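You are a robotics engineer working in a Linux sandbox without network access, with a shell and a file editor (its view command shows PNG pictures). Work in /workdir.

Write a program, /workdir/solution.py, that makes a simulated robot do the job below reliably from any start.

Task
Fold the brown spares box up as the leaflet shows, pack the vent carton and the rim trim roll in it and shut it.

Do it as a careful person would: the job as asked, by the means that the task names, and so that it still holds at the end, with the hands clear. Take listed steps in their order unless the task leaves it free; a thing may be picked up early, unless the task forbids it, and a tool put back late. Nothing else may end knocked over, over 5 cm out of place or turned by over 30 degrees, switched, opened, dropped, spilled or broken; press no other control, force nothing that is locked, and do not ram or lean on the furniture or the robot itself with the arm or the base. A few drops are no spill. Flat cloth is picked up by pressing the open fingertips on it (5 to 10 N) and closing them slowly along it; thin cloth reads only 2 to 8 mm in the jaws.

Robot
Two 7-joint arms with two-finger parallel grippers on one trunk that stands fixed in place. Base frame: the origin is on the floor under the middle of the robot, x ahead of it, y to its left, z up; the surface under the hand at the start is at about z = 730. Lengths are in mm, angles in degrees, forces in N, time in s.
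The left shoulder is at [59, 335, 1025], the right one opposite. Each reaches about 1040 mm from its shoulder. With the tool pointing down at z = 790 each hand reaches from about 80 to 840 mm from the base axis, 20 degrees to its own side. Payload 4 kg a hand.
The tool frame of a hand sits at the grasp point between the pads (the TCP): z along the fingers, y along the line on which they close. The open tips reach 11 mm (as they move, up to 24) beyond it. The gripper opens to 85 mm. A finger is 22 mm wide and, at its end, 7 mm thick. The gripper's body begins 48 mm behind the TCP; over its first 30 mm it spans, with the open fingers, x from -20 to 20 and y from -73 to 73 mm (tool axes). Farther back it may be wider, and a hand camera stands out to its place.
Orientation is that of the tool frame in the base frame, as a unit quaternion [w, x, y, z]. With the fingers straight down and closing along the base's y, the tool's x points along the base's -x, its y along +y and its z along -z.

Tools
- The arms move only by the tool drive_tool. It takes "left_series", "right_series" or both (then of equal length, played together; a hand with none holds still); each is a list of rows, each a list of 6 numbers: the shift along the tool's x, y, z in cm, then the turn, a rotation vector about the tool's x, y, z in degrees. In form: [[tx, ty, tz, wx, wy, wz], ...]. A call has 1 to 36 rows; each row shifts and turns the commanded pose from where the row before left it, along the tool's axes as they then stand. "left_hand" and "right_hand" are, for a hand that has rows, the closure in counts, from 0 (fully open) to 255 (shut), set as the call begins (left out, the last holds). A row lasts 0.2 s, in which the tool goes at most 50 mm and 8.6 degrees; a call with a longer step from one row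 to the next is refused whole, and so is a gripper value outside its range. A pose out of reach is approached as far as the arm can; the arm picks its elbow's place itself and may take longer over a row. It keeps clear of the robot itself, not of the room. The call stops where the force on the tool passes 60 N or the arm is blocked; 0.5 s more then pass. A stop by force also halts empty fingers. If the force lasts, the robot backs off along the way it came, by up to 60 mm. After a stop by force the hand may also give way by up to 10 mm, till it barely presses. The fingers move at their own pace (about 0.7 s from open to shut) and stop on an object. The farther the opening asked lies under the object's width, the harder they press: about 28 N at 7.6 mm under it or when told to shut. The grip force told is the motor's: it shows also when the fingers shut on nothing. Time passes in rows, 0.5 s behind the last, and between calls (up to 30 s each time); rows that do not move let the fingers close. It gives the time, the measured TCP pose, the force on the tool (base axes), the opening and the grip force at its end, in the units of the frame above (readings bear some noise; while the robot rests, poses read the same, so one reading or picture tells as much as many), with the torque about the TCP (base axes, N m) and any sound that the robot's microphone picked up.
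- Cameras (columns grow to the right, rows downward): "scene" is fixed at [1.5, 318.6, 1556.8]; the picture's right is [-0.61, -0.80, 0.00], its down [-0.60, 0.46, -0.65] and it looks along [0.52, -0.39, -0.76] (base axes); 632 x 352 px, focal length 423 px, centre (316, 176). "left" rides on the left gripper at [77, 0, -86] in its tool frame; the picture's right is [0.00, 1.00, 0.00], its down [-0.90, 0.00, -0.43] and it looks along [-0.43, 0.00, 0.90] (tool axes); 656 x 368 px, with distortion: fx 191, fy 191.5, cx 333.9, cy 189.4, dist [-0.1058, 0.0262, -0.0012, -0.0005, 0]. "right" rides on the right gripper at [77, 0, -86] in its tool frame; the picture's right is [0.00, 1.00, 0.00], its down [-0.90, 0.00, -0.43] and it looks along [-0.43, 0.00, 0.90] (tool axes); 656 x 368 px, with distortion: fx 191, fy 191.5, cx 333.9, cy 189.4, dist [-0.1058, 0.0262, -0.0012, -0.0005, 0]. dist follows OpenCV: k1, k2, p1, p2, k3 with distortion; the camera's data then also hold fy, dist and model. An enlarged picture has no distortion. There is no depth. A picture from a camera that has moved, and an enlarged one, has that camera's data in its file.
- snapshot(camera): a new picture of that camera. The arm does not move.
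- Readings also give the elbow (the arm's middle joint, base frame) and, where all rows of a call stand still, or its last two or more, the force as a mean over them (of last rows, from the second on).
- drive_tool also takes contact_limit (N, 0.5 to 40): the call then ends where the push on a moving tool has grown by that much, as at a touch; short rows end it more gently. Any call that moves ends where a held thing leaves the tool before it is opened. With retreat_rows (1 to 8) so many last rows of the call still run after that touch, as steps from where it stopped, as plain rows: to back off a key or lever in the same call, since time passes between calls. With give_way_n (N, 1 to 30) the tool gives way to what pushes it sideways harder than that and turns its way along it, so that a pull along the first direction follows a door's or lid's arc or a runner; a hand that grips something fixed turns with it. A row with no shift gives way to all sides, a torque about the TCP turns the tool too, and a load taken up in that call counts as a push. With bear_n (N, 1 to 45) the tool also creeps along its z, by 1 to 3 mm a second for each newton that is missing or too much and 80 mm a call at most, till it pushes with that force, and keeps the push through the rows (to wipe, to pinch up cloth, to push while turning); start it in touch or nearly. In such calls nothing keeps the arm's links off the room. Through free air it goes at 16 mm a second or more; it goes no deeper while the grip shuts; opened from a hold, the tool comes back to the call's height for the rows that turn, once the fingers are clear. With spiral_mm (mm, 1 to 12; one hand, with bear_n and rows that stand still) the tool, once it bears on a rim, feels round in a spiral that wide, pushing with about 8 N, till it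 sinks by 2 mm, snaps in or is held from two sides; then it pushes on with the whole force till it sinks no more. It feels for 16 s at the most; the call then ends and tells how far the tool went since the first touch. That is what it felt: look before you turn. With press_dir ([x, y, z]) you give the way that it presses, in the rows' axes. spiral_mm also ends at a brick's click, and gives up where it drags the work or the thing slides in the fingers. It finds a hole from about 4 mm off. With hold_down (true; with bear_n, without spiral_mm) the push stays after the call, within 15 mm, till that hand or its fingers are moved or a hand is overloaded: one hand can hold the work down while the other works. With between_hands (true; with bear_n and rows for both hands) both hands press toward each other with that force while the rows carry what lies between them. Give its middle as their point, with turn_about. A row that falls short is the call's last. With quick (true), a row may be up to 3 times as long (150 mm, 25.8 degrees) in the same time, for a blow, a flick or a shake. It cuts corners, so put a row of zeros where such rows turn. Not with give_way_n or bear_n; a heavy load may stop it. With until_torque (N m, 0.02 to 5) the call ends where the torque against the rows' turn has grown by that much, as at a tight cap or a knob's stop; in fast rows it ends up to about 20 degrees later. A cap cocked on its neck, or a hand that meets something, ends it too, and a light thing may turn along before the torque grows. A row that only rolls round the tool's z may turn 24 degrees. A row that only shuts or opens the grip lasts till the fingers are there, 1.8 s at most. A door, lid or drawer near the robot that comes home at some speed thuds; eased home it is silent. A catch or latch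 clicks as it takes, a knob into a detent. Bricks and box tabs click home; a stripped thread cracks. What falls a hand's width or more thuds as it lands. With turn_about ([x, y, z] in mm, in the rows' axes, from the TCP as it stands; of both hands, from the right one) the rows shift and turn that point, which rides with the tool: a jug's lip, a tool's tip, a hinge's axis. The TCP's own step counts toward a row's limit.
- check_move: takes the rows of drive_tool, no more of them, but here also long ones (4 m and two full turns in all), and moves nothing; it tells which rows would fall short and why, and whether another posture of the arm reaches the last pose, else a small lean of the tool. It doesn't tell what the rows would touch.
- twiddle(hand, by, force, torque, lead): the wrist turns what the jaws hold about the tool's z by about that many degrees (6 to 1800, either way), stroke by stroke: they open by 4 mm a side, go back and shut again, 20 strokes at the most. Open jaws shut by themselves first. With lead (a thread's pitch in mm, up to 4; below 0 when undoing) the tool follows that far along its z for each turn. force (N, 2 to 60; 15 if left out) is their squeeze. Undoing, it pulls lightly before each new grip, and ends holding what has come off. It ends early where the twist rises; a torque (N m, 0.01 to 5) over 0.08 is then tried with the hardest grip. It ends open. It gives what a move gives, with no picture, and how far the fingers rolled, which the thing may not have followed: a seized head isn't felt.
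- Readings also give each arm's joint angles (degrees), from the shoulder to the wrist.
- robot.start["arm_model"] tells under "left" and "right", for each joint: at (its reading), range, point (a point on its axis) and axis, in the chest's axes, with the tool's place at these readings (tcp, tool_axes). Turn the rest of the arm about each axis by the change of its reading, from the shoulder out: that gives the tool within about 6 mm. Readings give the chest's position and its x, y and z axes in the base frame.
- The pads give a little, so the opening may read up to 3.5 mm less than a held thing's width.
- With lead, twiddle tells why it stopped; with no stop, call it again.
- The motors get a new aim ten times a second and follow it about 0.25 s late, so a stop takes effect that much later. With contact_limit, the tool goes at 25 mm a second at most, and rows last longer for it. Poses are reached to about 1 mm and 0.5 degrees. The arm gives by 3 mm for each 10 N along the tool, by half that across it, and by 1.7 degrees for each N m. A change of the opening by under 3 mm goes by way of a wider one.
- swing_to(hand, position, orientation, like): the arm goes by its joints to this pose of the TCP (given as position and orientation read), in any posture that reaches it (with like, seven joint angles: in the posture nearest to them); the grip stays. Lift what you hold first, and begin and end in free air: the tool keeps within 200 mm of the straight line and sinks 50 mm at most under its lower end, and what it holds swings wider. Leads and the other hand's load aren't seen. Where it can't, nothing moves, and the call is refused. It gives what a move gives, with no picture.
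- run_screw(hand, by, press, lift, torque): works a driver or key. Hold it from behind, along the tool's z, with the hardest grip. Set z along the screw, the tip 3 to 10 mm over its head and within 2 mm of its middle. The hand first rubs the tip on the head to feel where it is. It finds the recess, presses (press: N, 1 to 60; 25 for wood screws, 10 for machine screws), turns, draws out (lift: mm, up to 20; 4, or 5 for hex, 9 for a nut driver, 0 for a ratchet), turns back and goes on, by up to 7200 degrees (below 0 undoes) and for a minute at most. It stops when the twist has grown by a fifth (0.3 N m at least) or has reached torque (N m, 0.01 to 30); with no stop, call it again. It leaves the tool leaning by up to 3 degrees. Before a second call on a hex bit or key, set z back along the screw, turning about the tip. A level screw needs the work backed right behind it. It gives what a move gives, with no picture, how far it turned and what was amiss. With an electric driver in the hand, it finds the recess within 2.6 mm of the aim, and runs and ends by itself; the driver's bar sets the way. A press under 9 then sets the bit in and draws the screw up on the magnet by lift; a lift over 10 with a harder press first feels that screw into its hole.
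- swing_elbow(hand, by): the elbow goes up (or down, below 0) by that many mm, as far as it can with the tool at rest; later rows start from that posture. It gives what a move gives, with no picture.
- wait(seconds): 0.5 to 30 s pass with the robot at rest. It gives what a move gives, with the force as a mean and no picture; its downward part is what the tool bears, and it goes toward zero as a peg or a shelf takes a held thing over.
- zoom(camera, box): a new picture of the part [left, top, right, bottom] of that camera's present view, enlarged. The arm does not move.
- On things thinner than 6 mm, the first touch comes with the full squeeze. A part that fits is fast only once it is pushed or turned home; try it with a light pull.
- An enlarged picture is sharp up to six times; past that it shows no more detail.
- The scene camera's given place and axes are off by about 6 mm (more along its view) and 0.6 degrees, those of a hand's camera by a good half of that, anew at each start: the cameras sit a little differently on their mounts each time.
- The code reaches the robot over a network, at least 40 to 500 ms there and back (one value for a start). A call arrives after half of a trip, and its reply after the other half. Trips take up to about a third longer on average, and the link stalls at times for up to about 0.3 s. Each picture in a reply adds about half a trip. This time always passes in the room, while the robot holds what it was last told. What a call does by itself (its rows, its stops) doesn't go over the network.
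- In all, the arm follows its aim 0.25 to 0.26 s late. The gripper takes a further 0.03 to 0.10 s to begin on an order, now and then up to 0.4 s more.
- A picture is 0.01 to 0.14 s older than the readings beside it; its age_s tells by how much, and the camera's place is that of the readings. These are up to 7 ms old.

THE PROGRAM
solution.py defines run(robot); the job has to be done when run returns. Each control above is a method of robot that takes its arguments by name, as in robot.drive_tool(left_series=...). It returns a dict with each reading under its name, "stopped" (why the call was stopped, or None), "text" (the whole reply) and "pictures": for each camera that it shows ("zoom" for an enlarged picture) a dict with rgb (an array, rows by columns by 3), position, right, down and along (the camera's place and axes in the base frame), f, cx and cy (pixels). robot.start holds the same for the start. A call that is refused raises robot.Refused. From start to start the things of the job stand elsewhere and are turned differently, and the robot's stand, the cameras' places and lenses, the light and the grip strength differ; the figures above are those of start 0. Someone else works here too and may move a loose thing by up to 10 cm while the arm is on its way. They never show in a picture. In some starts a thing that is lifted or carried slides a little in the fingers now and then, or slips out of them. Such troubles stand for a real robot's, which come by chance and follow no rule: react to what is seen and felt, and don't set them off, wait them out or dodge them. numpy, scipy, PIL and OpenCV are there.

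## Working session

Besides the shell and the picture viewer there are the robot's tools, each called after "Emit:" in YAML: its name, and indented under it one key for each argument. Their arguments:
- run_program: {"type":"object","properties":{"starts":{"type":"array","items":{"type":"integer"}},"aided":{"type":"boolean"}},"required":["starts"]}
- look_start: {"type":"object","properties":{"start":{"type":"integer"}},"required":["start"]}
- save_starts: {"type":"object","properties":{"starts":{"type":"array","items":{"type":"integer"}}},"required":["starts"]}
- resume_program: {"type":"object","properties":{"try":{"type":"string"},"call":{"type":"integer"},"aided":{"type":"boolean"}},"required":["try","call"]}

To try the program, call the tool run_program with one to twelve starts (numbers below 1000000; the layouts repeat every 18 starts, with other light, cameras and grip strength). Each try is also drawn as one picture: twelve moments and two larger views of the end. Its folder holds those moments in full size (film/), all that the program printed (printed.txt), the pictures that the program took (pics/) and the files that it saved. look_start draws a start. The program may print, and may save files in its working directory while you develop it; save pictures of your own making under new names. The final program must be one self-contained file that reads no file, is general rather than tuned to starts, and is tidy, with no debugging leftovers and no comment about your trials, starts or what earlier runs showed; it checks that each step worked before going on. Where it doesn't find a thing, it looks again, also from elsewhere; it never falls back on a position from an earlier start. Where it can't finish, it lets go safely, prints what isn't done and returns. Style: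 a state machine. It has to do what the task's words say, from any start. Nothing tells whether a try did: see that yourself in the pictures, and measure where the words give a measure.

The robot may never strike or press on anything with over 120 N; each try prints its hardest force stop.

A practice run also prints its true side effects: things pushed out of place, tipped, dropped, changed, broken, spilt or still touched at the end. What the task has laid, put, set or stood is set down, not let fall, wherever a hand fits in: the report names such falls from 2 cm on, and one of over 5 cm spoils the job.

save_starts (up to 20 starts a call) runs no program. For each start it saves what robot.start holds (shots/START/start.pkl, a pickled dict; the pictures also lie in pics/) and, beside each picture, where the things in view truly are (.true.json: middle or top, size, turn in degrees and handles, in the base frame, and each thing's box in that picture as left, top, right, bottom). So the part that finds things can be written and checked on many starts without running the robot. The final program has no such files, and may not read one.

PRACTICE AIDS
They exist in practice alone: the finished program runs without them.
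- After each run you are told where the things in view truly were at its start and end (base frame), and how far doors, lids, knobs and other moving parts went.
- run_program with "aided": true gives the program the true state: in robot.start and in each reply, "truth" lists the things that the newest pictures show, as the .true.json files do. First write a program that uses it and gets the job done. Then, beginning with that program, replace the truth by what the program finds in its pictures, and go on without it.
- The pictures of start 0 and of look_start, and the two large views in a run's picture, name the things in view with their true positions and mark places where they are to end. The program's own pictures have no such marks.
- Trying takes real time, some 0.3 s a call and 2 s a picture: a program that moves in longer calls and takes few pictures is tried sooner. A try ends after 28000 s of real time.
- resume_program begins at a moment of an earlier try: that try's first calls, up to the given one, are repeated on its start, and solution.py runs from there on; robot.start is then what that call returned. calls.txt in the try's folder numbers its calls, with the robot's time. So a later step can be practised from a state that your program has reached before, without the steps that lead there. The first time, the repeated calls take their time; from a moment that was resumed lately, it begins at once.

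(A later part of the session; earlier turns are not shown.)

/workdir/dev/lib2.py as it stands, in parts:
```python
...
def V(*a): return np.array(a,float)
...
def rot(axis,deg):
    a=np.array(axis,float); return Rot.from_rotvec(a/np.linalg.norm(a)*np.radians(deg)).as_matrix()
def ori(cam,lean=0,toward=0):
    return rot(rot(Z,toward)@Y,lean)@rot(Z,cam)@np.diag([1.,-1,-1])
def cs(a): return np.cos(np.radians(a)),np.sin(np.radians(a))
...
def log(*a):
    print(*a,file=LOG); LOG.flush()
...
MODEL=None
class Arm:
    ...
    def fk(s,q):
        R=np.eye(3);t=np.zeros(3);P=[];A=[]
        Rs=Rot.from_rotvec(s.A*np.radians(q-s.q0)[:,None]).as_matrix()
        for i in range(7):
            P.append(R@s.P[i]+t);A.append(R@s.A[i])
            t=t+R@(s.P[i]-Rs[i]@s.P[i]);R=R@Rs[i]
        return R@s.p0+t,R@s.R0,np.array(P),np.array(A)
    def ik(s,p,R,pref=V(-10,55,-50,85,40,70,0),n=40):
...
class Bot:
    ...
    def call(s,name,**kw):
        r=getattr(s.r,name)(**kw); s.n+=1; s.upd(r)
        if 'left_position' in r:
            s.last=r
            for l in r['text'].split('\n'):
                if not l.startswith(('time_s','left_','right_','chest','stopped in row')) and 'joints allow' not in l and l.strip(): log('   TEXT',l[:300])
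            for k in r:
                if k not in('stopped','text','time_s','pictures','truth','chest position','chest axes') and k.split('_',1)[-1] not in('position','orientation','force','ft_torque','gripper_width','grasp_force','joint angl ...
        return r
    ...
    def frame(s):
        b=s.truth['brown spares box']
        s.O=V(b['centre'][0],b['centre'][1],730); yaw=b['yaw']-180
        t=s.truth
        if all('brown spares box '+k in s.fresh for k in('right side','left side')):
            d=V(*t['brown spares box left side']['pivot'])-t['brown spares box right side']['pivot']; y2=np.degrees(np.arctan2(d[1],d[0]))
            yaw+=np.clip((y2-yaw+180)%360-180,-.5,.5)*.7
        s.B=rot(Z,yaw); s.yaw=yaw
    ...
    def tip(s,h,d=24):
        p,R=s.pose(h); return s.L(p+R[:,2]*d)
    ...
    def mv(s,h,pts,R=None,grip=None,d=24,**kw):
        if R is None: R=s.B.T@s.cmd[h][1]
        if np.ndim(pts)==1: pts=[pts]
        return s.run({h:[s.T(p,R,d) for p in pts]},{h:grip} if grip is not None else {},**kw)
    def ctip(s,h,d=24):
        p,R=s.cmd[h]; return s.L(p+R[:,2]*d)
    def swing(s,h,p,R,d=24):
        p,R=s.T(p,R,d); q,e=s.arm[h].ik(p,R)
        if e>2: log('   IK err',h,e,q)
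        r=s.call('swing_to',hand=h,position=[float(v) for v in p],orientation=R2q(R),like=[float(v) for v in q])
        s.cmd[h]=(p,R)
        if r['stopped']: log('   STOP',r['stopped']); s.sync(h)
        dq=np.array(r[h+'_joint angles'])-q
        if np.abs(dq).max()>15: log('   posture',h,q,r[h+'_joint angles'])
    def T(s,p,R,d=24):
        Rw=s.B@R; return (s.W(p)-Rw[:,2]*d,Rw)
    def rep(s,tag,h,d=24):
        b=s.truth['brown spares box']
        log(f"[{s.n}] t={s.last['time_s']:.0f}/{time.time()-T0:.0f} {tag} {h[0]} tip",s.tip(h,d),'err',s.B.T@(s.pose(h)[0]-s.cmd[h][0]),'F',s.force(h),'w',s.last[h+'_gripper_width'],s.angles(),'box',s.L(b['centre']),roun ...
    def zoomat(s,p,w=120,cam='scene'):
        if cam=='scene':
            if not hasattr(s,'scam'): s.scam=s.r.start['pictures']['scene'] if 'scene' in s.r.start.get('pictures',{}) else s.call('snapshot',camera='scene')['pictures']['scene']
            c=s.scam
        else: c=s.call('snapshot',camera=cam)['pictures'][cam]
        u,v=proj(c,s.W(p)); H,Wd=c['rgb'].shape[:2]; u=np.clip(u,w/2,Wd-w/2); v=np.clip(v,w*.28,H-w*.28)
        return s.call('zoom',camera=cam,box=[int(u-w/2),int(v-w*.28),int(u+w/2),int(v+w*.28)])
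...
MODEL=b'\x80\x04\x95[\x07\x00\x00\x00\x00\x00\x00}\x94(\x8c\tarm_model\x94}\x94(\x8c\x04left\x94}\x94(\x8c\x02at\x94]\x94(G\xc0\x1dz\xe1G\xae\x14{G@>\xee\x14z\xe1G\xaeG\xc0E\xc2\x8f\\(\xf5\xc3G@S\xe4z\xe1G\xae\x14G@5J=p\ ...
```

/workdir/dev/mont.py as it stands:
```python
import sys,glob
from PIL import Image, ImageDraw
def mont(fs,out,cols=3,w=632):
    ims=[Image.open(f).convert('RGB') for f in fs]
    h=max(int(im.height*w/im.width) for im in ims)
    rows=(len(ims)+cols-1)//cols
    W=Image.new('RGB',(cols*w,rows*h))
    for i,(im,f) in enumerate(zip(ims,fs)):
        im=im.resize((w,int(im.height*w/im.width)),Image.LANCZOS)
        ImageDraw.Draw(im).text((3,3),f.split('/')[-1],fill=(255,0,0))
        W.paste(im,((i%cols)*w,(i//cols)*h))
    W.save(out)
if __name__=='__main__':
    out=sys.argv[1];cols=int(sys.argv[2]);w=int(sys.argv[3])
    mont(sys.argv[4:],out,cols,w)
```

Emit:
run_program:
  starts: [4]
  aided: true

```text
start 4: the program ran to its end; ended at 58 s after 25 calls; force stops 0; side effects: spares box is still touched; picture: runs/013_start4/film.png
truly, at the start (base frame, mm): brown spares box middle [466.0, -7.0, 731.0], turned 174.0 degrees; vent carton middle [385.0, 251.0, 744.0], turned 99.0 degrees; brown spares box inside top [466.0, -9.0, 733.0], turned 174.0 degrees; rim trim roll middle [594.0, 234.0, 740.0], turned 11.0 degrees; brown spares box inner wall middle [482.0, 147.0, 731.0], turned to 0.0 degrees (shut 90.0, open 0.0); brown spares box back wall middle [456.0, -111.0, 731.0], turned to -0.0 degrees (shut 90.0, open 0.0); brown spares box wall top middle [479.0, 122.0, 731.0], turned to -0.0 degrees (shut 90.0, open 0.0); brown spares box front wall middle [477.0, 96.0, 731.0], turned to -0.0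 degrees (shut 90.0, open 0.0); brown spares box lid middle [446.0, -210.0, 731.0], turned to 0.0 degrees (shut 90.0, open 0.0); brown spares box right back ear middle [337.0, -98.0, 731.0], turned to 0.0 degrees (shut 90.0, open 0.0); brown spares box left front ear middle [595.0, 87.0, 731.0], turned to -0.0 degrees (shut 90.0, open 0.0); brown spares box left back ear middle [574.0, -123.0, 731.0], turned to 0.0 degrees (shut 90.0, open 0.0); brown spares box right side middle [348.0, 5.0, 731.0], turned to 0.0 degrees (shut 90.0, open 0.0); brown spares box right lid wing middle [337.0, -201.0, 731.0], turned to 0.0 degrees (shut 90.0, open 0.0); brown spares box left side middle [585.0, -19.0, 731.0], turned to 0.0 degrees (shut 90.0, open 0.0); brown spares box left lid wing middle [554.0, -224.0, 731.0], turned to 0.0 degrees (shut 90.0, open 0.0)
truly, at the end (base frame, mm): brown spares box middle [466.0, -9.0, 731.0], turned 174.0 degrees; vent carton middle [385.0, 251.0, 744.0], turned 99.0 degrees; brown spares box inside top [466.0, -11.0, 733.0], turned 174.0 degrees; rim trim roll middle [594.0, 234.0, 740.0], turned 11.0 degrees; brown spares box right side middle [347.0, 4.0, 731.0], turned to 0.1 degrees (shut 90.0, open 0.0); brown spares box left side middle [584.0, -22.0, 733.0], turned to 4.7 degrees (shut 90.0, open 0.0); brown spares box front wall middle [477.0, 95.0, 731.0], turned to 0.0 degrees (shut 90.0, open 0.0); brown spares box wall top middle [480.0, 120.0, 732.0], turned to -0.0 degrees (shut 90.0, open 0.0); brown spares box right front ear middle [359.0, 110.0, 732.0], turned to 0.0 degrees (shut 90.0, open 0.0); brown spares box back wall middle [454.0, -113.0, 731.0], turned to 0.1 degrees (shut 90.0, open 0.0); brown spares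 box left front ear middle [596.0, 84.0, 733.0], turned to -0.0 degrees (shut 90.0, open 0.0); brown spares box left back ear middle [573.0, -125.0, 733.0], turned to 0.0 degrees (shut 90.0, open 0.0); brown spares box inner wall middle [483.0, 145.0, 732.0], turned to -0.0 degrees (shut 90.0, open 0.0); brown spares box right back ear middle [336.0, -99.0, 732.0], turned to 0.1 degrees (shut 90.0, open 0.0); spares box leaflet middle [777.0, -168.0, 863.0], turned -94.0 degrees; brown spares box lid middle [444.0, -211.0, 732.0], turned to -0.1 degrees (shut 90.0, open 0.0)
truly, parts that move: brown spares box inner wall turns from 90 (shut) to 0 (open) degrees: 0 at the start, 0 to 0 on the way, -0 at the end; brown spares box back wall turns from 90 (shut) to 0 (open) degrees: -0 at the start, -0 to 0.1 on the way, 0.1 at the end; brown spares box wall top turns from 90 (shut) to 0 (open) degrees: -0 at the start, -0 to -0 on the way, -0 at the end; brown spares box front wall turns from 90 (shut) to 0 (open) degrees: -0 at the start, -0 to -0 on the way, 0 at the end; brown spares box lid turns from 90 (shut) to 0 (open) degrees: 0 at the start, -0.1 to 0 on the way, -0.1 at the end; brown spares box right back ear turns from 90 (shut) to 0 (open) degrees: 0 at the start, 0 to 0.1 on the way, 0.1 at the end; brown spares box left front ear turns from 90 (shut) to 0 (open) degrees: -0 at the start, -0 to -0 on the way, -0 at the end; brown spares box left back ear turns from 90 (shut) to 0 (open) degrees: 0 at the start, 0 to 0 on the way, 0 at the end
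```

```bash
cd /workdir; d=$(ls -d runs/*|tail -1); cat $d/log.txt; ls $d/pics
```

```text
   KEY left joints allow a turn about the tool's z of [80.0, -360.0]
   KEY right joints allow a turn about the tool's z of [70.0, -330.0]
   KEY left joints allow a turn about the tool's z of [80.0, -360.0]
[4] t=34/21 touch l tip [-39.3   6.3   5.2] err [ 0.7  0.3 -0.8] F [-0.8  0.3 -0.3] w 0.1  box [0. 0. 1.] -0.2 0
   KEY left joints allow a turn about the tool's z of [80.0, -360.0]
[5] t=36/23 hold l tip [-38.2   5.9   3.2] err [ 1.7 -0.  13.1] F [-4.4  6.2 27.3] w 0.1  box [ 0.1 -1.   1. ] -0.2 0
   KEY right joints allow a turn about the tool's z of [70.0, -330.0]
[6] t=37/24 down r tip [153.6   0.5  -0.2] err [0.6 0.5 0.8] F [-0.2 -0.1  2.2] w 0.2  box [ 0.1 -1.   1. ] -0.2 0
   KEY right joints allow a turn about the tool's z of [80.0, -330.0]
[7] t=38/26 preload r tip [146.8  -0.    1.2] err [ 8.2 -0.1  2.2] F [11.1  0.9  0.3] w 0.2 FS=2 box [ 0.1 -1.   1. ] -0.2 0
[7] t=38/26 hold l tip [-38.2   5.6   3.2] err [ 1.7 -0.2 13.1] F [-4.6  6.7 27.5] w 0.1 FS=2 box [ 0.1 -1.   1. ] -0.2 0
   KEY right joints allow a turn about the tool's z of [80.0, -330.0]
[8] t=40/28 th15 r tip [144.6  -1.9  11. ] err [ 7.2 -1.9  1.2] F [11.9  1.3 -2.2] w 0.2 FS=14 box [ 0.2 -2.   1. ] -0.2 0
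   KEY right joints allow a turn about the tool's z of [80.0, -330.0]
[9] t=41/29 th30 r tip [134.    0.   21.2] err [0.5 0.  0.9] F [0.  0.  0.5] w 0.2 FS=5 box [ 0.2 -2.   1. ] -0.2 0
   KEY right joints allow a turn about the tool's z of [80.0, -340.0]
[10] t=43/32 th60 r tip [121.    0.1  36.4] err [ 0.4  0.1 -0.1] F [0.4 0.3 0.1] w 0.2 FS=5 box [ 0.2 -2.   1. ] -0.2 0
   KEY right joints allow a turn about the tool's z of [80.0, -340.0]
[13] t=46/37 th90 r tip [104.1  -0.4  43.4] err [ 1.1 -0.4  0.3] F [-0.8 -0.1 -0.2] w 0.2 FS=5 box [ 0.2 -2.   1. ] -0.2 0
   KEY right joints allow a turn about the tool's z of [80.0, -340.0]
[14] t=48/39 th120 r tip [86.1  0.1 34.4] err [0.6 0.1 0.9] F [ 0.4  0.  -0.8] w 0.2 FS=5 box [ 0.2 -2.   1. ] -0.2 0
   KEY right joints allow a turn about the tool's z of [80.0, -350.0]
[17] t=50/44 th150 r tip [72.3 -0.5 21.9] err [-0.2 -0.5  0.2] F [-0.8  0.   0.2] w 0.2 FS=5 box [ 0.2 -2.   1. ] -0.2 0
   KEY right joints allow a turn about the tool's z of [80.0, -350.0]
[18] t=52/46 th165 r tip [69.   0.5 13.9] err [-0.   0.5  0.2] F [-0.4 -0.3  0.2] w 0.2 FS=5 box [ 0.2 -2.   1. ] -0.2 0
   KEY right joints allow a turn about the tool's z of [80.0, -350.0]
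[19] t=53/47 th175 r tip [67.5  0.2  8.6] err [-0.4  0.2  0.5] F [-1.2  0.5 -0.1] w 0.2 FS=5 box [ 0.2 -2.   1. ] -0.2 0
   KEY right joints allow a turn about the tool's z of [80.0, -350.0]
[22] t=54/51 press r tip [67.5  0.1  4.5] err [-0.4  0.1  0.4] F [ 0.8  0.3 -0.5] w 0.2 FS=5 box [ 0.2 -2.   1. ] -0.2 0
   KEY right joints allow a turn about the tool's z of [70.0, -330.0]
[23] t=57/54 rest r tip [134.6  -0.5  70.6] err [-0.4 -0.5  0.6] F [-0.2  0.4 -1.1] w 0.2 FS=5 box [ 0.2 -2.   1. ] -0.2 0
[23] t=57/54 hold l tip [-38.8   4.5   3.3] err [ 1.1 -1.3 13.2] F [-4.4  4.2 27.1] w 0.1 FS=5 box [ 0.2 -2.   1. ] -0.2 0
000_left.json
000_left.png
000_right.json
000_right.png
000_scene.json
000_scene.png
015_left.json
015_left.png
016_zoom.json
016_zoom.png
019_left.json
019_left.png
020_zoom.json
020_zoom.png
025_left.json
025_left.png
026_zoom.json
026_zoom.png
030_left.json
030_left.png
031_zoom.json
031_zoom.png
```

```bash
cd /workdir; sed -i "s/and k.split('_',1)\[-1\] not in(/and 'joints allow' not in k and k.split('_',1)[-1] not in(/" dev/lib2.py
cat dev/lib2.py > solution.py; cat >> solution.py <<'E'
def run(robot):
    b=Bot(robot); b.frame()
    b.swing('left',(-50,150,200),ori(180,28,90))
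    b.swing('right',(160,0,120),ori(0))
    for sg,camR,camL,half in[(1,0,180,11),(-1,180,360,11)]:
        b.run({'left':[b.T((-50*sg,6,70),ori(camL,28,90))],'right':[b.T((sg*160,0,70),ori(camR))]},{'left':255,'right':255})
        b.mv('left',(-50*sg,6,6),step=15); b.mv('left',(-50*sg,6,-14),step=6); b.rep('hold','left')
        def P(th,r,up=0):
            c,s=cs(th); return (sg*(96.5+r*c+half),0,r*s+up)
        b.mv('right',[P(0,51,10),P(0,51,-4)],step=15); b.rep('down','right')
        b.mv('right',P(0,33,-4),step=6); b.rep('preload','right')
        b.mv('right',[P(t,33,-2) for t in (10,20,30)]); b.rep('lift','right')
        b.mv('right',[P(25,55),P(0,55,1)]); b.rep('rest','right')
        b.mv('right',P(0,38,1),step=8); b.rep('pre2','right')
        b.mv('right',[P(t,36,0) for t in (10,20,30,40,50)]); b.rep('50','right')
        b.zoomat((90*sg,0,20),160,'left')
        b.mv('right',[P(t,34,0) for t in (60,70,80,90)]); b.rep('90','right')
        for ts in [(100,110,120),(130,140,150),(160,165),(170,),(175,),(180,),(185,)]:
            b.mv('right',[P(t,34,3) for t in ts]+[P(ts[-1],34,3)]*3); b.rep(str(ts[-1]),'right')
        b.zoomat((90*sg,0,20),160,'left')
        b.mv('right',[P(t,36,8) for t in np.arange(165,89,-15)]+[P(70,50,8),(sg*135,0,70)]); b.rep('rest','right'); b.rep('hold','left')
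        b.zoomat((90*sg,0,20),160,'left')
        b.run({'left':[b.T((-50*sg,6,70),ori(camL,28,90)),b.T((0,120,150),ori(camL,28,90))],'right':[b.T((sg*135,0,120),ori(camR)),b.T((0,-120,150),ori(camR))]})
        if sg==1:
            b.swing('left',(50,120,150),ori(360,28,90)); b.swing('right',(-160,-50,150),ori(180)); b.frame()
E
```

```text
(no output)
```

Emit:
run_program:
  starts: [4]
  aided: true

```text
start 4: the program ran to its end; ended at 112 s after 54 calls; force stops 0; side effects: none; picture: runs/014_start4/film.png
truly, at the start (base frame, mm): brown spares box middle [466.0, -7.0, 731.0], turned 174.0 degrees; vent carton middle [385.0, 251.0, 744.0], turned 99.0 degrees; brown spares box inside top [466.0, -9.0, 733.0], turned 174.0 degrees; rim trim roll middle [594.0, 234.0, 740.0], turned 11.0 degrees; brown spares box inner wall middle [482.0, 147.0, 731.0], turned to 0.0 degrees (shut 90.0, open 0.0); brown spares box back wall middle [456.0, -111.0, 731.0], turned to -0.0 degrees (shut 90.0, open 0.0); brown spares box wall top middle [479.0, 122.0, 731.0], turned to -0.0 degrees (shut 90.0, open 0.0); brown spares box front wall middle [477.0, 96.0, 731.0], turned to -0.0 degrees (shut 90.0, open 0.0); brown spares box lid middle [446.0, -210.0, 731.0], turned to 0.0 degrees (shut 90.0, open 0.0); brown spares box right back ear middle [337.0, -98.0, 731.0], turned to 0.0 degrees (shut 90.0, open 0.0); brown spares box left front ear middle [595.0, 87.0, 731.0], turned to -0.0 degrees (shut 90.0, open 0.0); brown spares box left back ear middle [574.0, -123.0, 731.0], turned to 0.0 degrees (shut 90.0, open 0.0); brown spares box right side middle [348.0, 5.0, 731.0], turned to 0.0 degrees (shut 90.0, open 0.0); brown spares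 box right lid wing middle [337.0, -201.0, 731.0], turned to 0.0 degrees (shut 90.0, open 0.0); brown spares box left side middle [585.0, -19.0, 731.0], turned to 0.0 degrees (shut 90.0, open 0.0); brown spares box left lid wing middle [554.0, -224.0, 731.0], turned to 0.0 degrees (shut 90.0, open 0.0)
truly, at the end (base frame, mm): brown spares box middle [469.0, -11.0, 731.0], turned 174.0 degrees; vent carton middle [385.0, 251.0, 744.0], turned 99.0 degrees; brown spares box inside top [469.0, -12.0, 733.0], turned 174.0 degrees; rim trim roll middle [594.0, 234.0, 740.0], turned 11.0 degrees; brown spares box wall top middle [483.0, 119.0, 732.0], turned to -0.0 degrees (shut 90.0, open 0.0); brown spares box back wall middle [459.0, -115.0, 732.0], turned to 0.0 degrees (shut 90.0, open 0.0); brown spares box inner wall middle [485.0, 144.0, 732.0], turned to -0.0 degrees (shut 90.0, open 0.0); brown spares box front wall middle [480.0, 93.0, 732.0], turned to 0.0 degrees (shut 90.0, open 0.0); brown spares box left back ear middle [570.0, -120.0, 755.0], turned to -39.7 degrees (shut 90.0, open 0.0); brown spares box left front ear middle [593.0, 77.0, 755.0], turned to -39.7 degrees (shut 90.0, open 0.0); brown spares box lid middle [448.0, -213.0, 732.0], turned to -0.0 degrees (shut 90.0, open 0.0); brown spares box right back ear middle [340.0, -102.0, 732.0], turned to 0.1 degrees (shut 90.0, open 0.0); brown spares box right front ear middle [362.0, 108.0, 732.0], turned to 0.0 degrees (shut 90.0, open 0.0); brown spares box left side middle [564.0, -21.0, 754.0], turned to 92.9 degrees (shut 90.0, open 0.0); brown spares box right lid wing middle [340.0, -205.0, 732.0], turned to 0.0 degrees (shut 90.0, open 0.0); brown spares box left lid wing middle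 [557.0, -227.0, 732.0], turned to 0.0 degrees (shut 90.0, open 0.0)
truly, parts that move: brown spares box inner wall turns from 90 (shut) to 0 (open) degrees: 0 at the start, 0 to 0 on the way, -0 at the end; brown spares box back wall turns from 90 (shut) to 0 (open) degrees: -0 at the start, -0 to 0.1 on the way, 0 at the end; brown spares box wall top turns from 90 (shut) to 0 (open) degrees: -0 at the start, -0 to -0 on the way, -0 at the end; brown spares box front wall turns from 90 (shut) to 0 (open) degrees: -0 at the start, -0 to -0 on the way, 0 at the end; brown spares box lid turns from 90 (shut) to 0 (open) degrees: 0 at the start, -0.1 to 0 on the way, -0 at the end; brown spares box right back ear turns from 90 (shut) to 0 (open) degrees: 0 at the start, 0 to 0.1 on the way, 0.1 at the end; brown spares box left front ear turns from 90 (shut) to 0 (open) degrees: -0 at the start, -77 to -0 on the way, -39.7 at the end; brown spares box left back ear turns from 90 (shut) to 0 (open) degrees: 0 at the start, -77 to 0 on the way, -39.7 at the end
```

```bash
cd /workdir; d=$(ls -d runs/*|tail -1); cat $d/log.txt; python3 dev/mont.py m1.png 3 600 $d/pics/*zoom.png
```

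```text
[5] t=32/24 hold l tip [-48.9   6.1   3. ] err [ 1.   0.3 16.9] F [-6.5  7.6 37.3] w 0.1  box [0. 0. 1.] -0.2 0
[6] t=33/27 down r tip [158.7   1.6  -0.1] err [0.2 1.6 3.9] F [-1.4 -0.4  4.7] w 0.1  box [ 0.1 -1.   1. ] -0.2 0
[7] t=35/29 preload r tip [152.5   0.9   0. ] err [11.4  0.7  4. ] F [14.6  2.5  0.5] w 0.1  box [ 0.1 -1.   1. ] -0.2 0
[8] t=36/31 lift r tip [148.5  -1.3  18. ] err [11.8 -1.4  3.5] F [16.   1.8  0.5] w 0.1 FS=24 box [-0.8 -2.1  1. ] -0.2 0
[9] t=38/33 rest r tip [163.1   0.2   1.1] err [0.6 0.3 0.1] F [-0.4  0.8 -0.5] w 0.1 FS=6 box [-0.8 -2.1  1. ] -0.2 0
[10] t=39/34 pre2 r tip [151.3  -0.5   4. ] err [ 5.5 -0.6  3. ] F [7.6 2.4 0.7] w 0.1 FS=8 box [-0.8 -2.1  1. ] -0.2 0
[11] t=41/37 50 r tip [137.8  -0.5  31. ] err [ 6.8 -0.5  3.4] F [8.1 0.8 2.1] w 0.1 FS=48 box [-0.8 -2.1  1. ] -0.2 0
[14] t=43/43 90 r tip [110.8  -0.8  36.1] err [ 3.1 -0.8  2.1] F [ 3.7 -0.3  1.5] w 0.1 FS=87 box [-0.8 -2.1  1. ] -0.2 0
[15] t=45/46 120 r tip [94.2 -0.9 34.7] err [ 3.5 -0.9  2.3] F [ 4.3 -0.4  0.4] w 0.1 FS=113 box [-0.8 -2.1  1. ] -0.2 0
[16] t=47/49 150 r tip [81.9 -0.2 26.1] err [ 3.7 -0.3  6.1] F [ 3.6 -0.9  7.5] w 0.1 FS=137 FFE=-5 FBE=-5 box [-0.8 -2.1  1. ] -0.2 0
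[17] t=48/51 165 r tip [79.4 -0.1 22.8] err [ 4.6 -0.2 11. ] F [ 2.8 -2.5 14.4] w 0.1 FS=144 FFE=-20 FBE=-20 box [-0.8 -2.1  1. ] -0.2 0
[18] t=50/53 170 r tip [78.7  0.1 20.7] err [ 4.6  0.1 11.8] F [ 1.9 -2.7 16.1] w 0.1 FS=147 FFE=-29 FBE=-29 box [-0.8 -2.1  1. ] -0.2 0
[19] t=52/56 175 r tip [78.4  0.3 18.9] err [ 4.5  0.2 12.9] F [ 1.9 -3.3 17.8] w 0.1 FS=150 FFE=-41 FBE=-41 box [-0.8 -2.1  1. ] -0.2 0
[20] t=53/58 180 r tip [76.2  0.5 14.3] err [ 2.6  0.4 11.3] F [-0.5 -2.6 15.6] w 0.1 FS=159 FFE=-73 FBE=-73 box [-0.8 -2.1  1. ] -0.2 0
[21] t=55/60 185 r tip [76.   0.7 13.5] err [ 2.3  0.6 13.5] F [-1.6 -4.  20. ] w 0.1 FS=160 FFE=-77 FBE=-77 box [-0.8 -2.1  1. ] -0.2 0
[24] t=58/66 rest r tip [135.4   0.6  70. ] err [0.4 0.7 0. ] F [ 0.3 -0.4  0.6] w 0.1 FS=93 FFE=-40 FBE=-40 box [-0.8 -2.1  1. ] -0.2 0
[24] t=58/66 hold l tip [-49.3   4.6   3.1] err [ 0.6 -1.1 16.9] F [-7.9  6.3 37.1] w 0.1 FS=93 FFE=-40 FBE=-40 box [-0.8 -2.1  1. ] -0.2 0
[32] t=84/91 hold l tip [49.8  5.8  3. ] err [-0.3 -0.  16.9] F [-8.   5.8 29.8] w 0.1 FS=93 FFE=-40 FBE=-40 box [ 1.1 -0.9  1. ] 0.2 0
[33] t=86/93 down r tip [-160.2   -0.4   -0.4] err [-1.8 -0.4  3.6] F [ 0.3 -1.4  9. ] w 0.1 FS=93 FFE=-40 FBE=-40 box [ 1.1 -0.9  1. ] 0.2 0
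[34] t=87/96 preload r tip [-149.5    1.4   -0.1] err [-8.7  1.4  3.9] F [-12.7  -1.2  10.6] w 0.1 FS=93 FFE=-40 FBE=-40 box [ 3.1 -0.7  1. ] -0.8 0
[35] t=88/98 lift r tip [-144.1   -0.5   11.2] err [-7.5 -0.4 -3.3] F [-10.2  -1.3  -2.9] w 0.1 NS=14 FS=93 FFE=-40 FBE=-40 box [ 7.3 -2.2  1. ] 0.2 0
[36] t=89/99 rest r tip [-162.3    0.2    0.2] err [ 0.2  0.2 -0.8] F [-0.3 -0.9 -0.1] w 0.1 FS=93 FFE=-40 FBE=-40 box [ 7.3 -2.2  1. ] 0.2 0
[37] t=91/101 pre2 r tip [-145.7    0.1    0.8] err [-0.2  0.1 -0.2] F [ 0.5 -0.  -0.2] w 0.1 FS=93 FFE=-40 FBE=-40 box [ 7.3 -2.2  1. ] 0.2 0
[38] t=92/103 50 r tip [-130.9    0.2   27.6] err [-0.2  0.2  0. ] F [-0.9 -0.1  0.2] w 0.1 FS=93 FFE=-40 FBE=-40 box [ 7.3 -2.2  1. ] 0.2 0
[41] t=95/107 90 r tip [-107.7   -0.5   34.7] err [-0.2 -0.5  0.7] F [-0.5  0.7  0.4] w 0.1 FS=93 FFE=-40 FBE=-40 box [ 7.3 -2.2  1. ] 0.2 0
[42] t=96/109 120 r tip [-90.8  -0.5  32.3] err [-0.3 -0.5 -0.1] F [-0.   0.  -0.4] w 0.1 FS=93 FFE=-40 FBE=-40 box [ 7.3 -2.2  1. ] 0.2 0
[43] t=98/112 150 r tip [-78.7  -0.5  20.4] err [-0.7 -0.5  0.4] F [0.5 0.3 0. ] w 0.1 FS=93 FFE=-40 FBE=-40 box [ 7.3 -2.2  1. ] 0.2 0
[44] t=100/113 165 r tip [-75.2   0.1  11.7] err [-0.6  0.1 -0.1] F [ 0.2 -0.1  0.1] w 0.1 FS=93 FFE=-40 FBE=-40 box [ 7.3 -2.2  1. ] 0.2 0
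[45] t=102/115 170 r tip [-73.9   0.    9.1] err [0.1 0.  0.2] F [-0.2  0.1 -0.2] w 0.1 FS=93 FFE=-40 FBE=-40 box [ 7.3 -2.2  1. ] 0.2 0
[46] t=103/117 175 r tip [-73.6  -0.6   6.3] err [ 0.1 -0.6  0.3] F [ 0.1 -0.  -0. ] w 0.1 FS=93 FFE=-40 FBE=-40 box [ 7.3 -2.2  1. ] 0.2 0
[47] t=105/118 180 r tip [-73.7  -0.5   3.6] err [-0.2 -0.5  0.6] F [ 0.1  0.2 -0.2] w 0.1 FS=93 FFE=-40 FBE=-40 box [ 7.3 -2.2  1. ] 0.2 0
[48] t=106/120 185 r tip [-73.6  -0.    2.7] err [ 0.  -0.   2.7] F [-0.3 -1.4  6.4] w 0.1 FS=93 FFE=-40 FBE=-40 box [ 7.3 -2.2  1. ] 0.2 0
[51] t=109/126 rest r tip [-135.     0.5   69.8] err [-0.   0.5 -0.2] F [-0.5 -0.2 -0.1] w 0.1 FS=93 FFE=-40 FBE=-40 box [ 7.3 -2.2  1. ] 0.2 0
[51] t=109/126 hold l tip [55.6  4.6  3.2] err [ 5.3 -1.1 17. ] F [ 0.3  1.4 26.9] w 0.1 FS=93 FFE=-40 FBE=-40 box [ 7.3 -2.2  1. ] 0.2 0
```

View /workdir/m1.png

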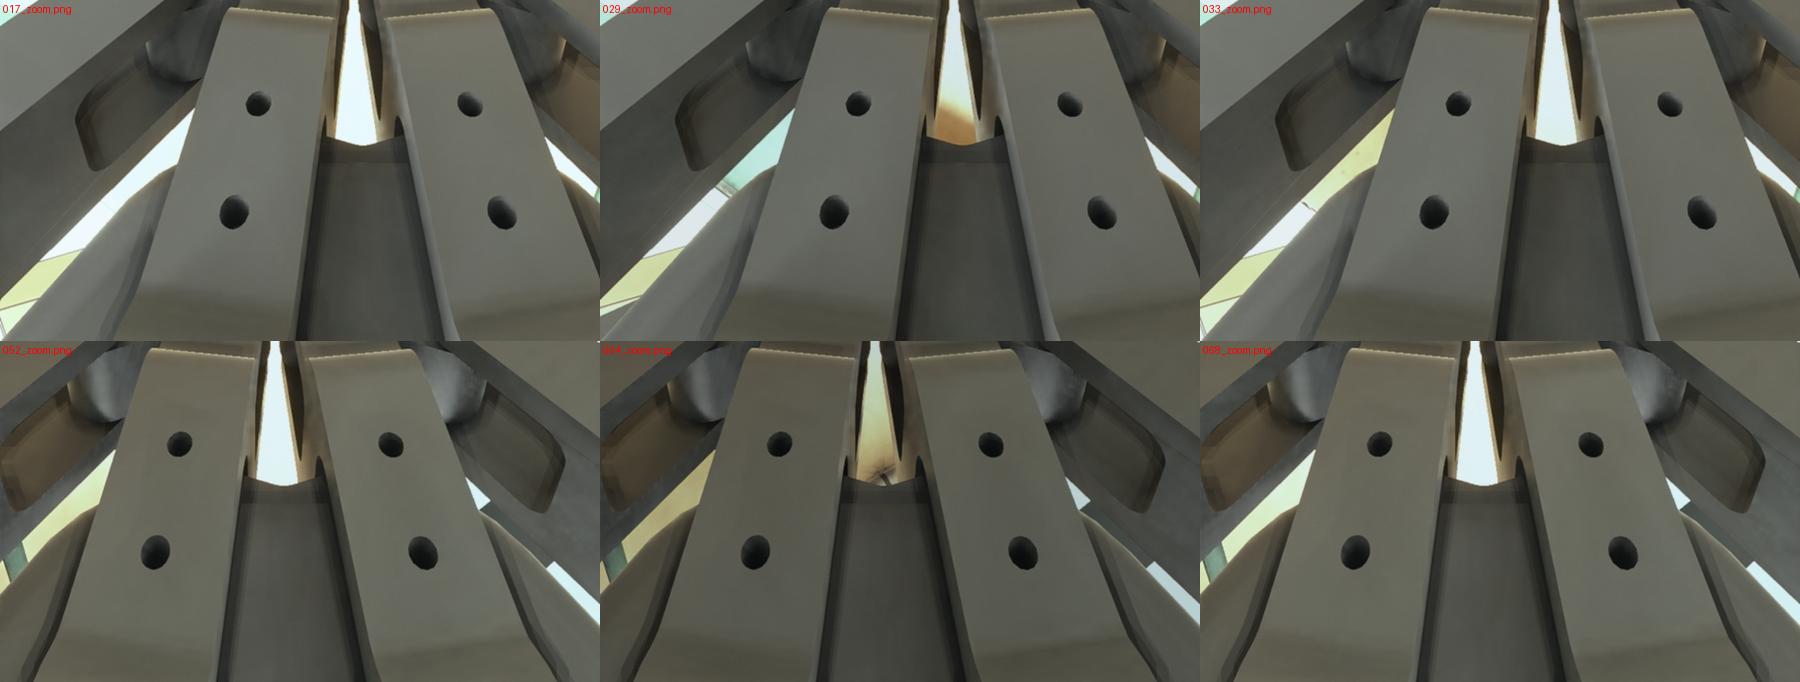

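```bash
cd /workdir; cat > dev/fitc.py <<'E'
import re,sys,pickle,numpy as np,os
os.chdir('/tmp'); exec(open('/workdir/dev/lib2.py').read())
from scipy.optimize import nnls
st=pickle.loads(MODEL); arm={h[0]:Arm(st,h) for h in('left','right')}
B=rot(Z,-5.8);O=V(466,-7,730)
A=[];y=[];tags=[]
for run in('013','014'):
    for l in open(f'/workdir/runs/{run}_start4/log.txt'):
        m=re.match(r'\[(\d+)\] \S+ (\S+) (\w) tip \[(.*?)\] err \[(.*?)\] F \[(.*?)\]',l)
        if not m: continue
        n=int(m[1]);h=m[3];tip,err,F=[np.array(m[i].split(),float) for i in(4,5,6)]
        if np.linalg.norm(F)<4: continue
        R=B@(ori(180 if n<30 else 0,28,90) if h=='l' else ori(270 if run=='013' else 0 if n<30 else 180))
        p=O+B@tip; q,e=arm[h].ik(p-24*R[:,2],R); p1,R1,P,Ax=arm[h].fk(q)
        Jt=np.cross(Ax,p-P); Jc=np.cross(Ax,p1-P); tau=Jt@(B@F)
        A.append((Jc*tau[:,None]).T); y.append(B@err); tags.append((run,n,h))
A=np.array(A);y=np.array(y)
for G in(np.eye(7),np.array([[1,1,1,1,0,0,0],[0,0,0,0,1,1,1.]]).T):
    c,_=nnls(A.reshape(-1,7)@G,y.ravel()); c=G@c; print('k Nm/rad',1e-3/(c+1e-12)); r=A@c-y; print('rms',r.std(0)*10)
for t,a,b_ in zip(tags,A@c,y): print(t,a,b_)
E
python3 dev/fitc.py
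```

```text
k Nm/rad [6.6e+03 3.9e+02 1.3e+03 1.0e+09 1.7e+02 4.9e+02 2.1e-05]
rms [13.  17.8 23.2]
k Nm/rad [5.6e+02 5.6e+02 5.6e+02 5.6e+02 1.0e+09 1.0e+09 1.0e+09]
rms [13.7 25.3 24.8]
('013', 5, 'l') [ 2.8 -3.8  8.6] [ 1.7 -0.2 13.1]
('013', 7, 'r') [ 7.9 -4.2  4.7] [ 8.1 -0.9  2.2]
('013', 7, 'l') [ 2.8 -3.6  8.5] [ 1.7 -0.4 13.1]
('013', 8, 'r') [ 7.3 -4.8  3. ] [ 7.  -2.6  1.2]
('013', 23, 'l') [ 2.2 -5.   9. ] [ 1.  -1.4 13.2]
('014', 5, 'l') [ 2.7 -5.7 11.2] [ 1.   0.2 16.9]
('014', 6, 'r') [0.9 1.3 3.1] [0.4 1.6 3.9]
('014', 7, 'r') [10.  -4.4  6.7] [11.4 -0.5  4. ]
('014', 8, 'r') [10.8 -5.7  6.7] [11.6 -2.6  3.5]
('014', 10, 'r') [ 5.  -1.2  4.1] [ 5.4 -1.2  3. ]
('014', 11, 'r') [ 6.  -2.5  4.6] [ 6.7 -1.2  3.4]
('014', 14, 'r') [ 3.1 -1.5  2.1] [ 3.  -1.1  2.1]
('014', 15, 'r') [ 3.2 -1.9  1.5] [ 3.4 -1.2  2.3]
('014', 16, 'r') [ 5.1 -0.3  5.7] [ 3.7 -0.7  6.1]
('014', 17, 'r') [7.  0.5 9.4] [ 4.6 -0.7 11. ]
('014', 18, 'r') [ 6.9  1.2 10.1] [ 4.6 -0.4 11.8]
('014', 19, 'r') [ 7.6  1.1 11. ] [ 4.5 -0.3 12.9]
('014', 20, 'r') [5.  2.1 9. ] [ 2.6  0.1 11.3]
('014', 21, 'r') [ 5.9  2.5 11.1] [ 2.3  0.4 13.5]
('014', 24, 'l') [ 1.  -6.6 11.2] [ 0.5 -1.2 16.9]
('014', 32, 'l') [ 3.  -5.7 13.1] [-0.3  0.  16.9]
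('014', 33, 'r') [1.3 1.4 2.4] [-1.8 -0.2  3.6]
('014', 34, 'r') [-7.4  3.4  1.6] [-8.5  2.3  3.9]
('014', 35, 'r') [-7.3 -0.3 -2.5] [-7.5  0.4 -3.3]
('014', 48, 'r') [1.1 0.9 2.1] [0.  0.  2.7]
('014', 51, 'l') [ 8.  -6.1 15.4] [ 5.2 -1.6 17. ]
```

```bash
cd /workdir; python3 - <<'E'
s=open('dev/fitc.py').read()
s=s.replace("A.append((Jc*tau[:,None]).T)","f=B@F;z=R[:,2]; A.append(np.c_[(Jc*tau[:,None]).T,z*(z@f),f-z*(z@f)])")
s=s[:s.index('for G in')]+'''
G2=np.zeros((9,4));G2[:4,0]=1;G2[4:7,1]=1;G2[7,2]=1;G2[8,3]=1
for G in(np.eye(9),G2):
    c,_=nnls(A.reshape(-1,9)@G,y.ravel()); c=G@c; print('k Nm/rad',np.minimum(1e-3/(c[:7]+1e-12),9999),c[7:]*100); r=A@c-y; print('rms',r.std(0)*10)
'''
open('dev/fitc.py','w').write(s)
E
python3 dev/fitc.py
```

```text
k Nm/rad [2062.3  739.  1477.6 2559.4  322.9  645.4 9999. ] [29.1 24.6]
rms [6.7 5.8 4.7]
k Nm/rad [984.6 984.6 984.6 984.6 476.6 476.6 476.6] [31.8 12.5]
rms [6.6 5.9 7.1]
```

```bash
cd /workdir; cat > dev/ops.py <<'E'
def give(b,h,p,R,F):
    """deflection of the tool (box frame) under the force F on its tip"""
    pw,Rw=b.T(p,R); q,_=b.arm[h].ik(pw,Rw,pref=np.array(b.last[h+'_joint angles']),n=10); p1,R1,P,A=b.arm[h].fk(q)
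    J=np.cross(A,p1+24*R1[:,2]-P); Jc=np.cross(A,p1-P); k=np.array([1000]*4+[480]*3)*1e3
    C=Jc.T@(J/k[:,None])+Rw@np.diag([.14,.14,.31])@Rw.T
    return b.B.T@C@b.B@np.array(F,float)
def hold(b,h,xy,cam,toward,Fz=38,push=(0,0),lean=28):
    R=ori(cam,lean,toward); p=V(*xy,3.2)
    b.mv(h,[p+(0,0,60),p+(0,0,15)],R,grip=255,step=25)
    b.mv(h,[p+(0,0,3),p-give(b,h,p,R,(-push[0],-push[1],Fz))],R,step=7); b.rep('hold',h); b.held=(h,b.tip(h),p,R)
def unhold(b,up=70):
    h,t,p,R=b.held; q=b.tip(h)
    b.mv(h,[q+(0,0,3),q+(0,0,up)],step=15)
def follow(b):
    h,t,p,R=b.held; d=b.tip(h)-t; d[2]=0; b.O=b.O+b.B@d; b.held=(h,b.tip(h),p,R); return d
def fold(b,h,hinge,out,L,R,top,half=11,Fpress=16,tag=''):
    """hinge: xy of the hinge point; out: unit xy toward the flap's free edge"""
    o=V(*out,0); H=V(*hinge,0)
    def P(th,r,up=0):
        c,s=cs(th); return H+o*(r*c+half)+Z*(r*s+up)
    C=np.array([give(b,h,P(0,L),R,e) for e in np.eye(3)]).T
    def F(th,fr,ft=3):
        c,s=cs(th); return C@(o*(fr*c+ft*s)+Z*(fr*s-ft*c))
    b.mv(h,[P(0,L+7,60),P(0,L+7,10)],R,grip=255,step=30); b.mv(h,P(0,L+7,-1),R,step=6)
    b.mv(h,P(0,L)-C@(o*17+Z*3),R,step=6); b.rep(tag+'preload',h)
    b.mv(h,[P(t,L,-.5)-F(t,16) for t in (10,20,30,35)],R); b.rep(tag+'lift',h)
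    b.mv(h,[P(25,L+12),P(0,L+10,1)],R); b.rep(tag+'rest',h); log('  follow',follow(b))
    b.mv(h,[P(0,L,1)-F(0,4,0),P(5,L,-2)-F(5,7,0)]+[P(t,L,-5)-F(t,6) for t in(15,25,35,45)]+[P(t,L-7)-F(t,0,4) for t in range(60,min(top,135)+1,15)],R,step=12); b.rep(tag+'sweep',h)
    r=L-7
    def meas():
        d=b.tip(h)-H; x,z=d@o-half,d[2]-1.5; return np.degrees(np.arctan2(z,x)+np.arcsin(.4/np.hypot(x,z)))
    b.mv(h,P(top,r,2)-C@(Z*Fpress+o*2),R,step=5); b.rep(tag+f'press {meas():.1f}',h)
    for i in range(3):
        e=top-meas()
        if e<1: break
        b.mv(h,b.ctip(h)+1.2*(P(top,r)-P(top-e,r)),R,step=5); b.rep(tag+f'press {meas():.1f}',h)
    b.mv(h,[P(t,r,6) for t in np.arange(top-5,89,-15)]+[P(70,L+5,8),P(0,L-10,75)],R); b.rep(tag+'rest',h)
def ear(b,h,sx,sy,R,z=14,tag=''):
    H=V(96.5*sx,78.2*sy,z); r=36
    def P(a):
        c,s=cs(a); n=V(s*-1,c,0); m=V(-c,-s,0)   # along the ear; the way it moves (sx=sy=1)
        half=1.5+11*abs(c)+ (6.5*abs(s)); half=max(half,1.5+7.5*abs(c)+12.7*abs(s))
        return H+(n*r-m*half)*V(sx,sy,0)
    return H,P
E
cat dev/lib2.py dev/ops.py > solution.py; cat >> solution.py <<'E'
def run(robot):
    b=Bot(robot); b.frame()
    b.swing('left',(-50,120,150),ori(180,28,90))
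    b.swing('right',(150,0,120),ori(0))
    hold(b,'left',(-50,6),180,90,push=(8,0))
    fold(b,'right',(96.5,0),(1,0),45.2,ori(0),155)
    unhold(b)
    b.run({'left':[b.T((0,120,150),ori(180,28,90))],'right':[b.T((0,-120,150),ori(0))]})
    b.swing('left',(50,120,150),ori(360,28,90)); b.swing('right',(-150,-50,150),ori(180)); b.frame()
    hold(b,'left',(50,6),360,90,push=(-8,0))
    fold(b,'right',(-96.5,0),(-1,0),45.2,ori(180),155)
    log('SIDES DONE',b.n)
    unhold(b); b.frame()
    hold(b,'left',(0,40),360,90,Fz=25)
    for sx in(-1,1):
        H,P=ear(b,'right',sx,-1,ori(180))
        b.mv('right',[b.ctip('right')*V(1,1,0)+(0,0,90),P(-50)+(0,0,70),P(-50)],ori(180)); b.rep('ear start','right')
        for as_ in[range(-40,91,15),range(95,141,15),(150,),(160,),(170,)]:
            b.mv('right',[P(a) for a in as_]); b.rep(f'ear {as_[-1]}','right')
        b.zoomat((90*sx,-70,20),100)
        b.mv('right',[P(a) for a in range(155,59,-15)]+[P(60)+(0,0,70)]); b.rep('ear rest','right')
E
```

```text
(no output)
```

Emit:
run_program:
  starts: [4]
  aided: true

```text
start 4: the program ran to its end; ended at 122 s after 47 calls; force stops 0; side effects: spares box is still touched; picture: runs/015_start4/film.png
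truly, at the start (base frame, mm): brown spares box middle [466.0, -7.0, 731.0], turned 174.0 degrees; vent carton middle [385.0, 251.0, 744.0], turned 99.0 degrees; brown spares box inside top [466.0, -9.0, 733.0], turned 174.0 degrees; rim trim roll middle [594.0, 234.0, 740.0], turned 11.0 degrees; brown spares box inner wall middle [482.0, 147.0, 731.0], turned to 0.0 degrees (shut 90.0, open 0.0); brown spares box back wall middle [456.0, -111.0, 731.0], turned to -0.0 degrees (shut 90.0, open 0.0); brown spares box wall top middle [479.0, 122.0, 731.0], turned to -0.0 degrees (shut 90.0, open 0.0); brown spares box front wall middle [477.0, 96.0, 731.0], turned to -0.0 degrees (shut 90.0, open 0.0); brown spares box lid middle [446.0, -210.0, 731.0], turned to 0.0 degrees (shut 90.0, open 0.0); brown spares box right back ear middle [337.0, -98.0, 731.0], turned to 0.0 degrees (shut 90.0, open 0.0); brown spares box left front ear middle [595.0, 87.0, 731.0], turned to -0.0 degrees (shut 90.0, open 0.0); brown spares box left back ear middle [574.0, -123.0, 731.0], turned to 0.0 degrees (shut 90.0, open 0.0); brown spares box right side middle [348.0, 5.0, 731.0], turned to 0.0 degrees (shut 90.0, open 0.0); brown spares box right lid wing middle [337.0, -201.0, 731.0], turned to 0.0 degrees (shut 90.0, open 0.0); brown spares box left side middle [585.0, -19.0, 731.0], turned to 0.0 degrees (shut 90.0, open 0.0); brown spares box left lid wing middle [554.0, -224.0, 731.0], turned to 0.0 degrees (shut 90.0, open 0.0)
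truly, at the end (base frame, mm): brown spares box middle [465.0, -8.0, 731.0], turned 174.0 degrees; vent carton middle [385.0, 251.0, 744.0], turned 99.0 degrees; brown spares box inside top [465.0, -9.0, 733.0], turned 174.0 degrees; rim trim roll middle [594.0, 234.0, 740.0], turned 11.0 degrees; brown spares box front wall middle [476.0, 96.0, 731.0], turned to 0.0 degrees (shut 90.0, open 0.0); brown spares box wall top middle [478.0, 122.0, 732.0], turned to -0.0 degrees (shut 90.0, open 0.0); brown spares box left back ear middle [531.0, -94.0, 757.0], turned to 87.1 degrees (shut 90.0, open 0.0); brown spares box inner wall middle [481.0, 147.0, 732.0], turned to -0.0 degrees (shut 90.0, open 0.0); brown spares box right side middle [366.0, 3.0, 754.0], turned to 81.9 degrees (shut 90.0, open 0.0); brown spares box left side middle [564.0, -18.0, 754.0], turned to 82.1 degrees (shut 90.0, open 0.0); brown spares box right front ear middle [360.0, 105.0, 751.0], turned to -35.6 degrees (shut 90.0, open 0.0); brown spares box left front ear middle [591.0, 81.0, 751.0], turned to -36.7 degrees (shut 90.0, open 0.0); brown spares box back wall middle [454.0, -111.0, 731.0], turned to 0.0 degrees (shut 90.0, open 0.0); brown spares box left lid wing middle [552.0, -224.0, 732.0], turned to 0.0 degrees (shut 90.0, open 0.0); brown spares box right back ear middle [383.0, -79.0, 757.0], turned to 87.5 degrees (shut 90.0, open 0.0); brown spares box lid middle [444.0, -210.0, 732.0], turned to -0.0 degrees (shut 90.0, open 0.0)
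truly, parts that move: brown spares box inner wall turns from 90 (shut) to 0 (open) degrees: 0 at the start, 0 to 0 on the way, -0 at the end; brown spares box back wall turns from 90 (shut) to 0 (open) degrees: -0 at the start, -0 to 0.2 on the way, 0 at the end; brown spares box wall top turns from 90 (shut) to 0 (open) degrees: -0 at the start, -0 to -0 on the way, -0 at the end; brown spares box front wall turns from 90 (shut) to 0 (open) degrees: -0 at the start, -0 to -0 on the way, 0 at the end; brown spares box lid turns from 90 (shut) to 0 (open) degrees: 0 at the start, -0.2 to 0 on the way, -0 at the end; brown spares box right back ear turns from 90 (shut) to 0 (open) degrees: 0 at the start, -76.1 to 166.8 on the way, 87.5 at the end; brown spares box left front ear turns from 90 (shut) to 0 (open) degrees: -0 at the start, -77.5 to -0 on the way, -36.7 at the end; brown spares box left back ear turns from 90 (shut) to 0 (open) degrees: 0 at the start, -77.4 to 165.7 on the way, 87.1 at the end
```

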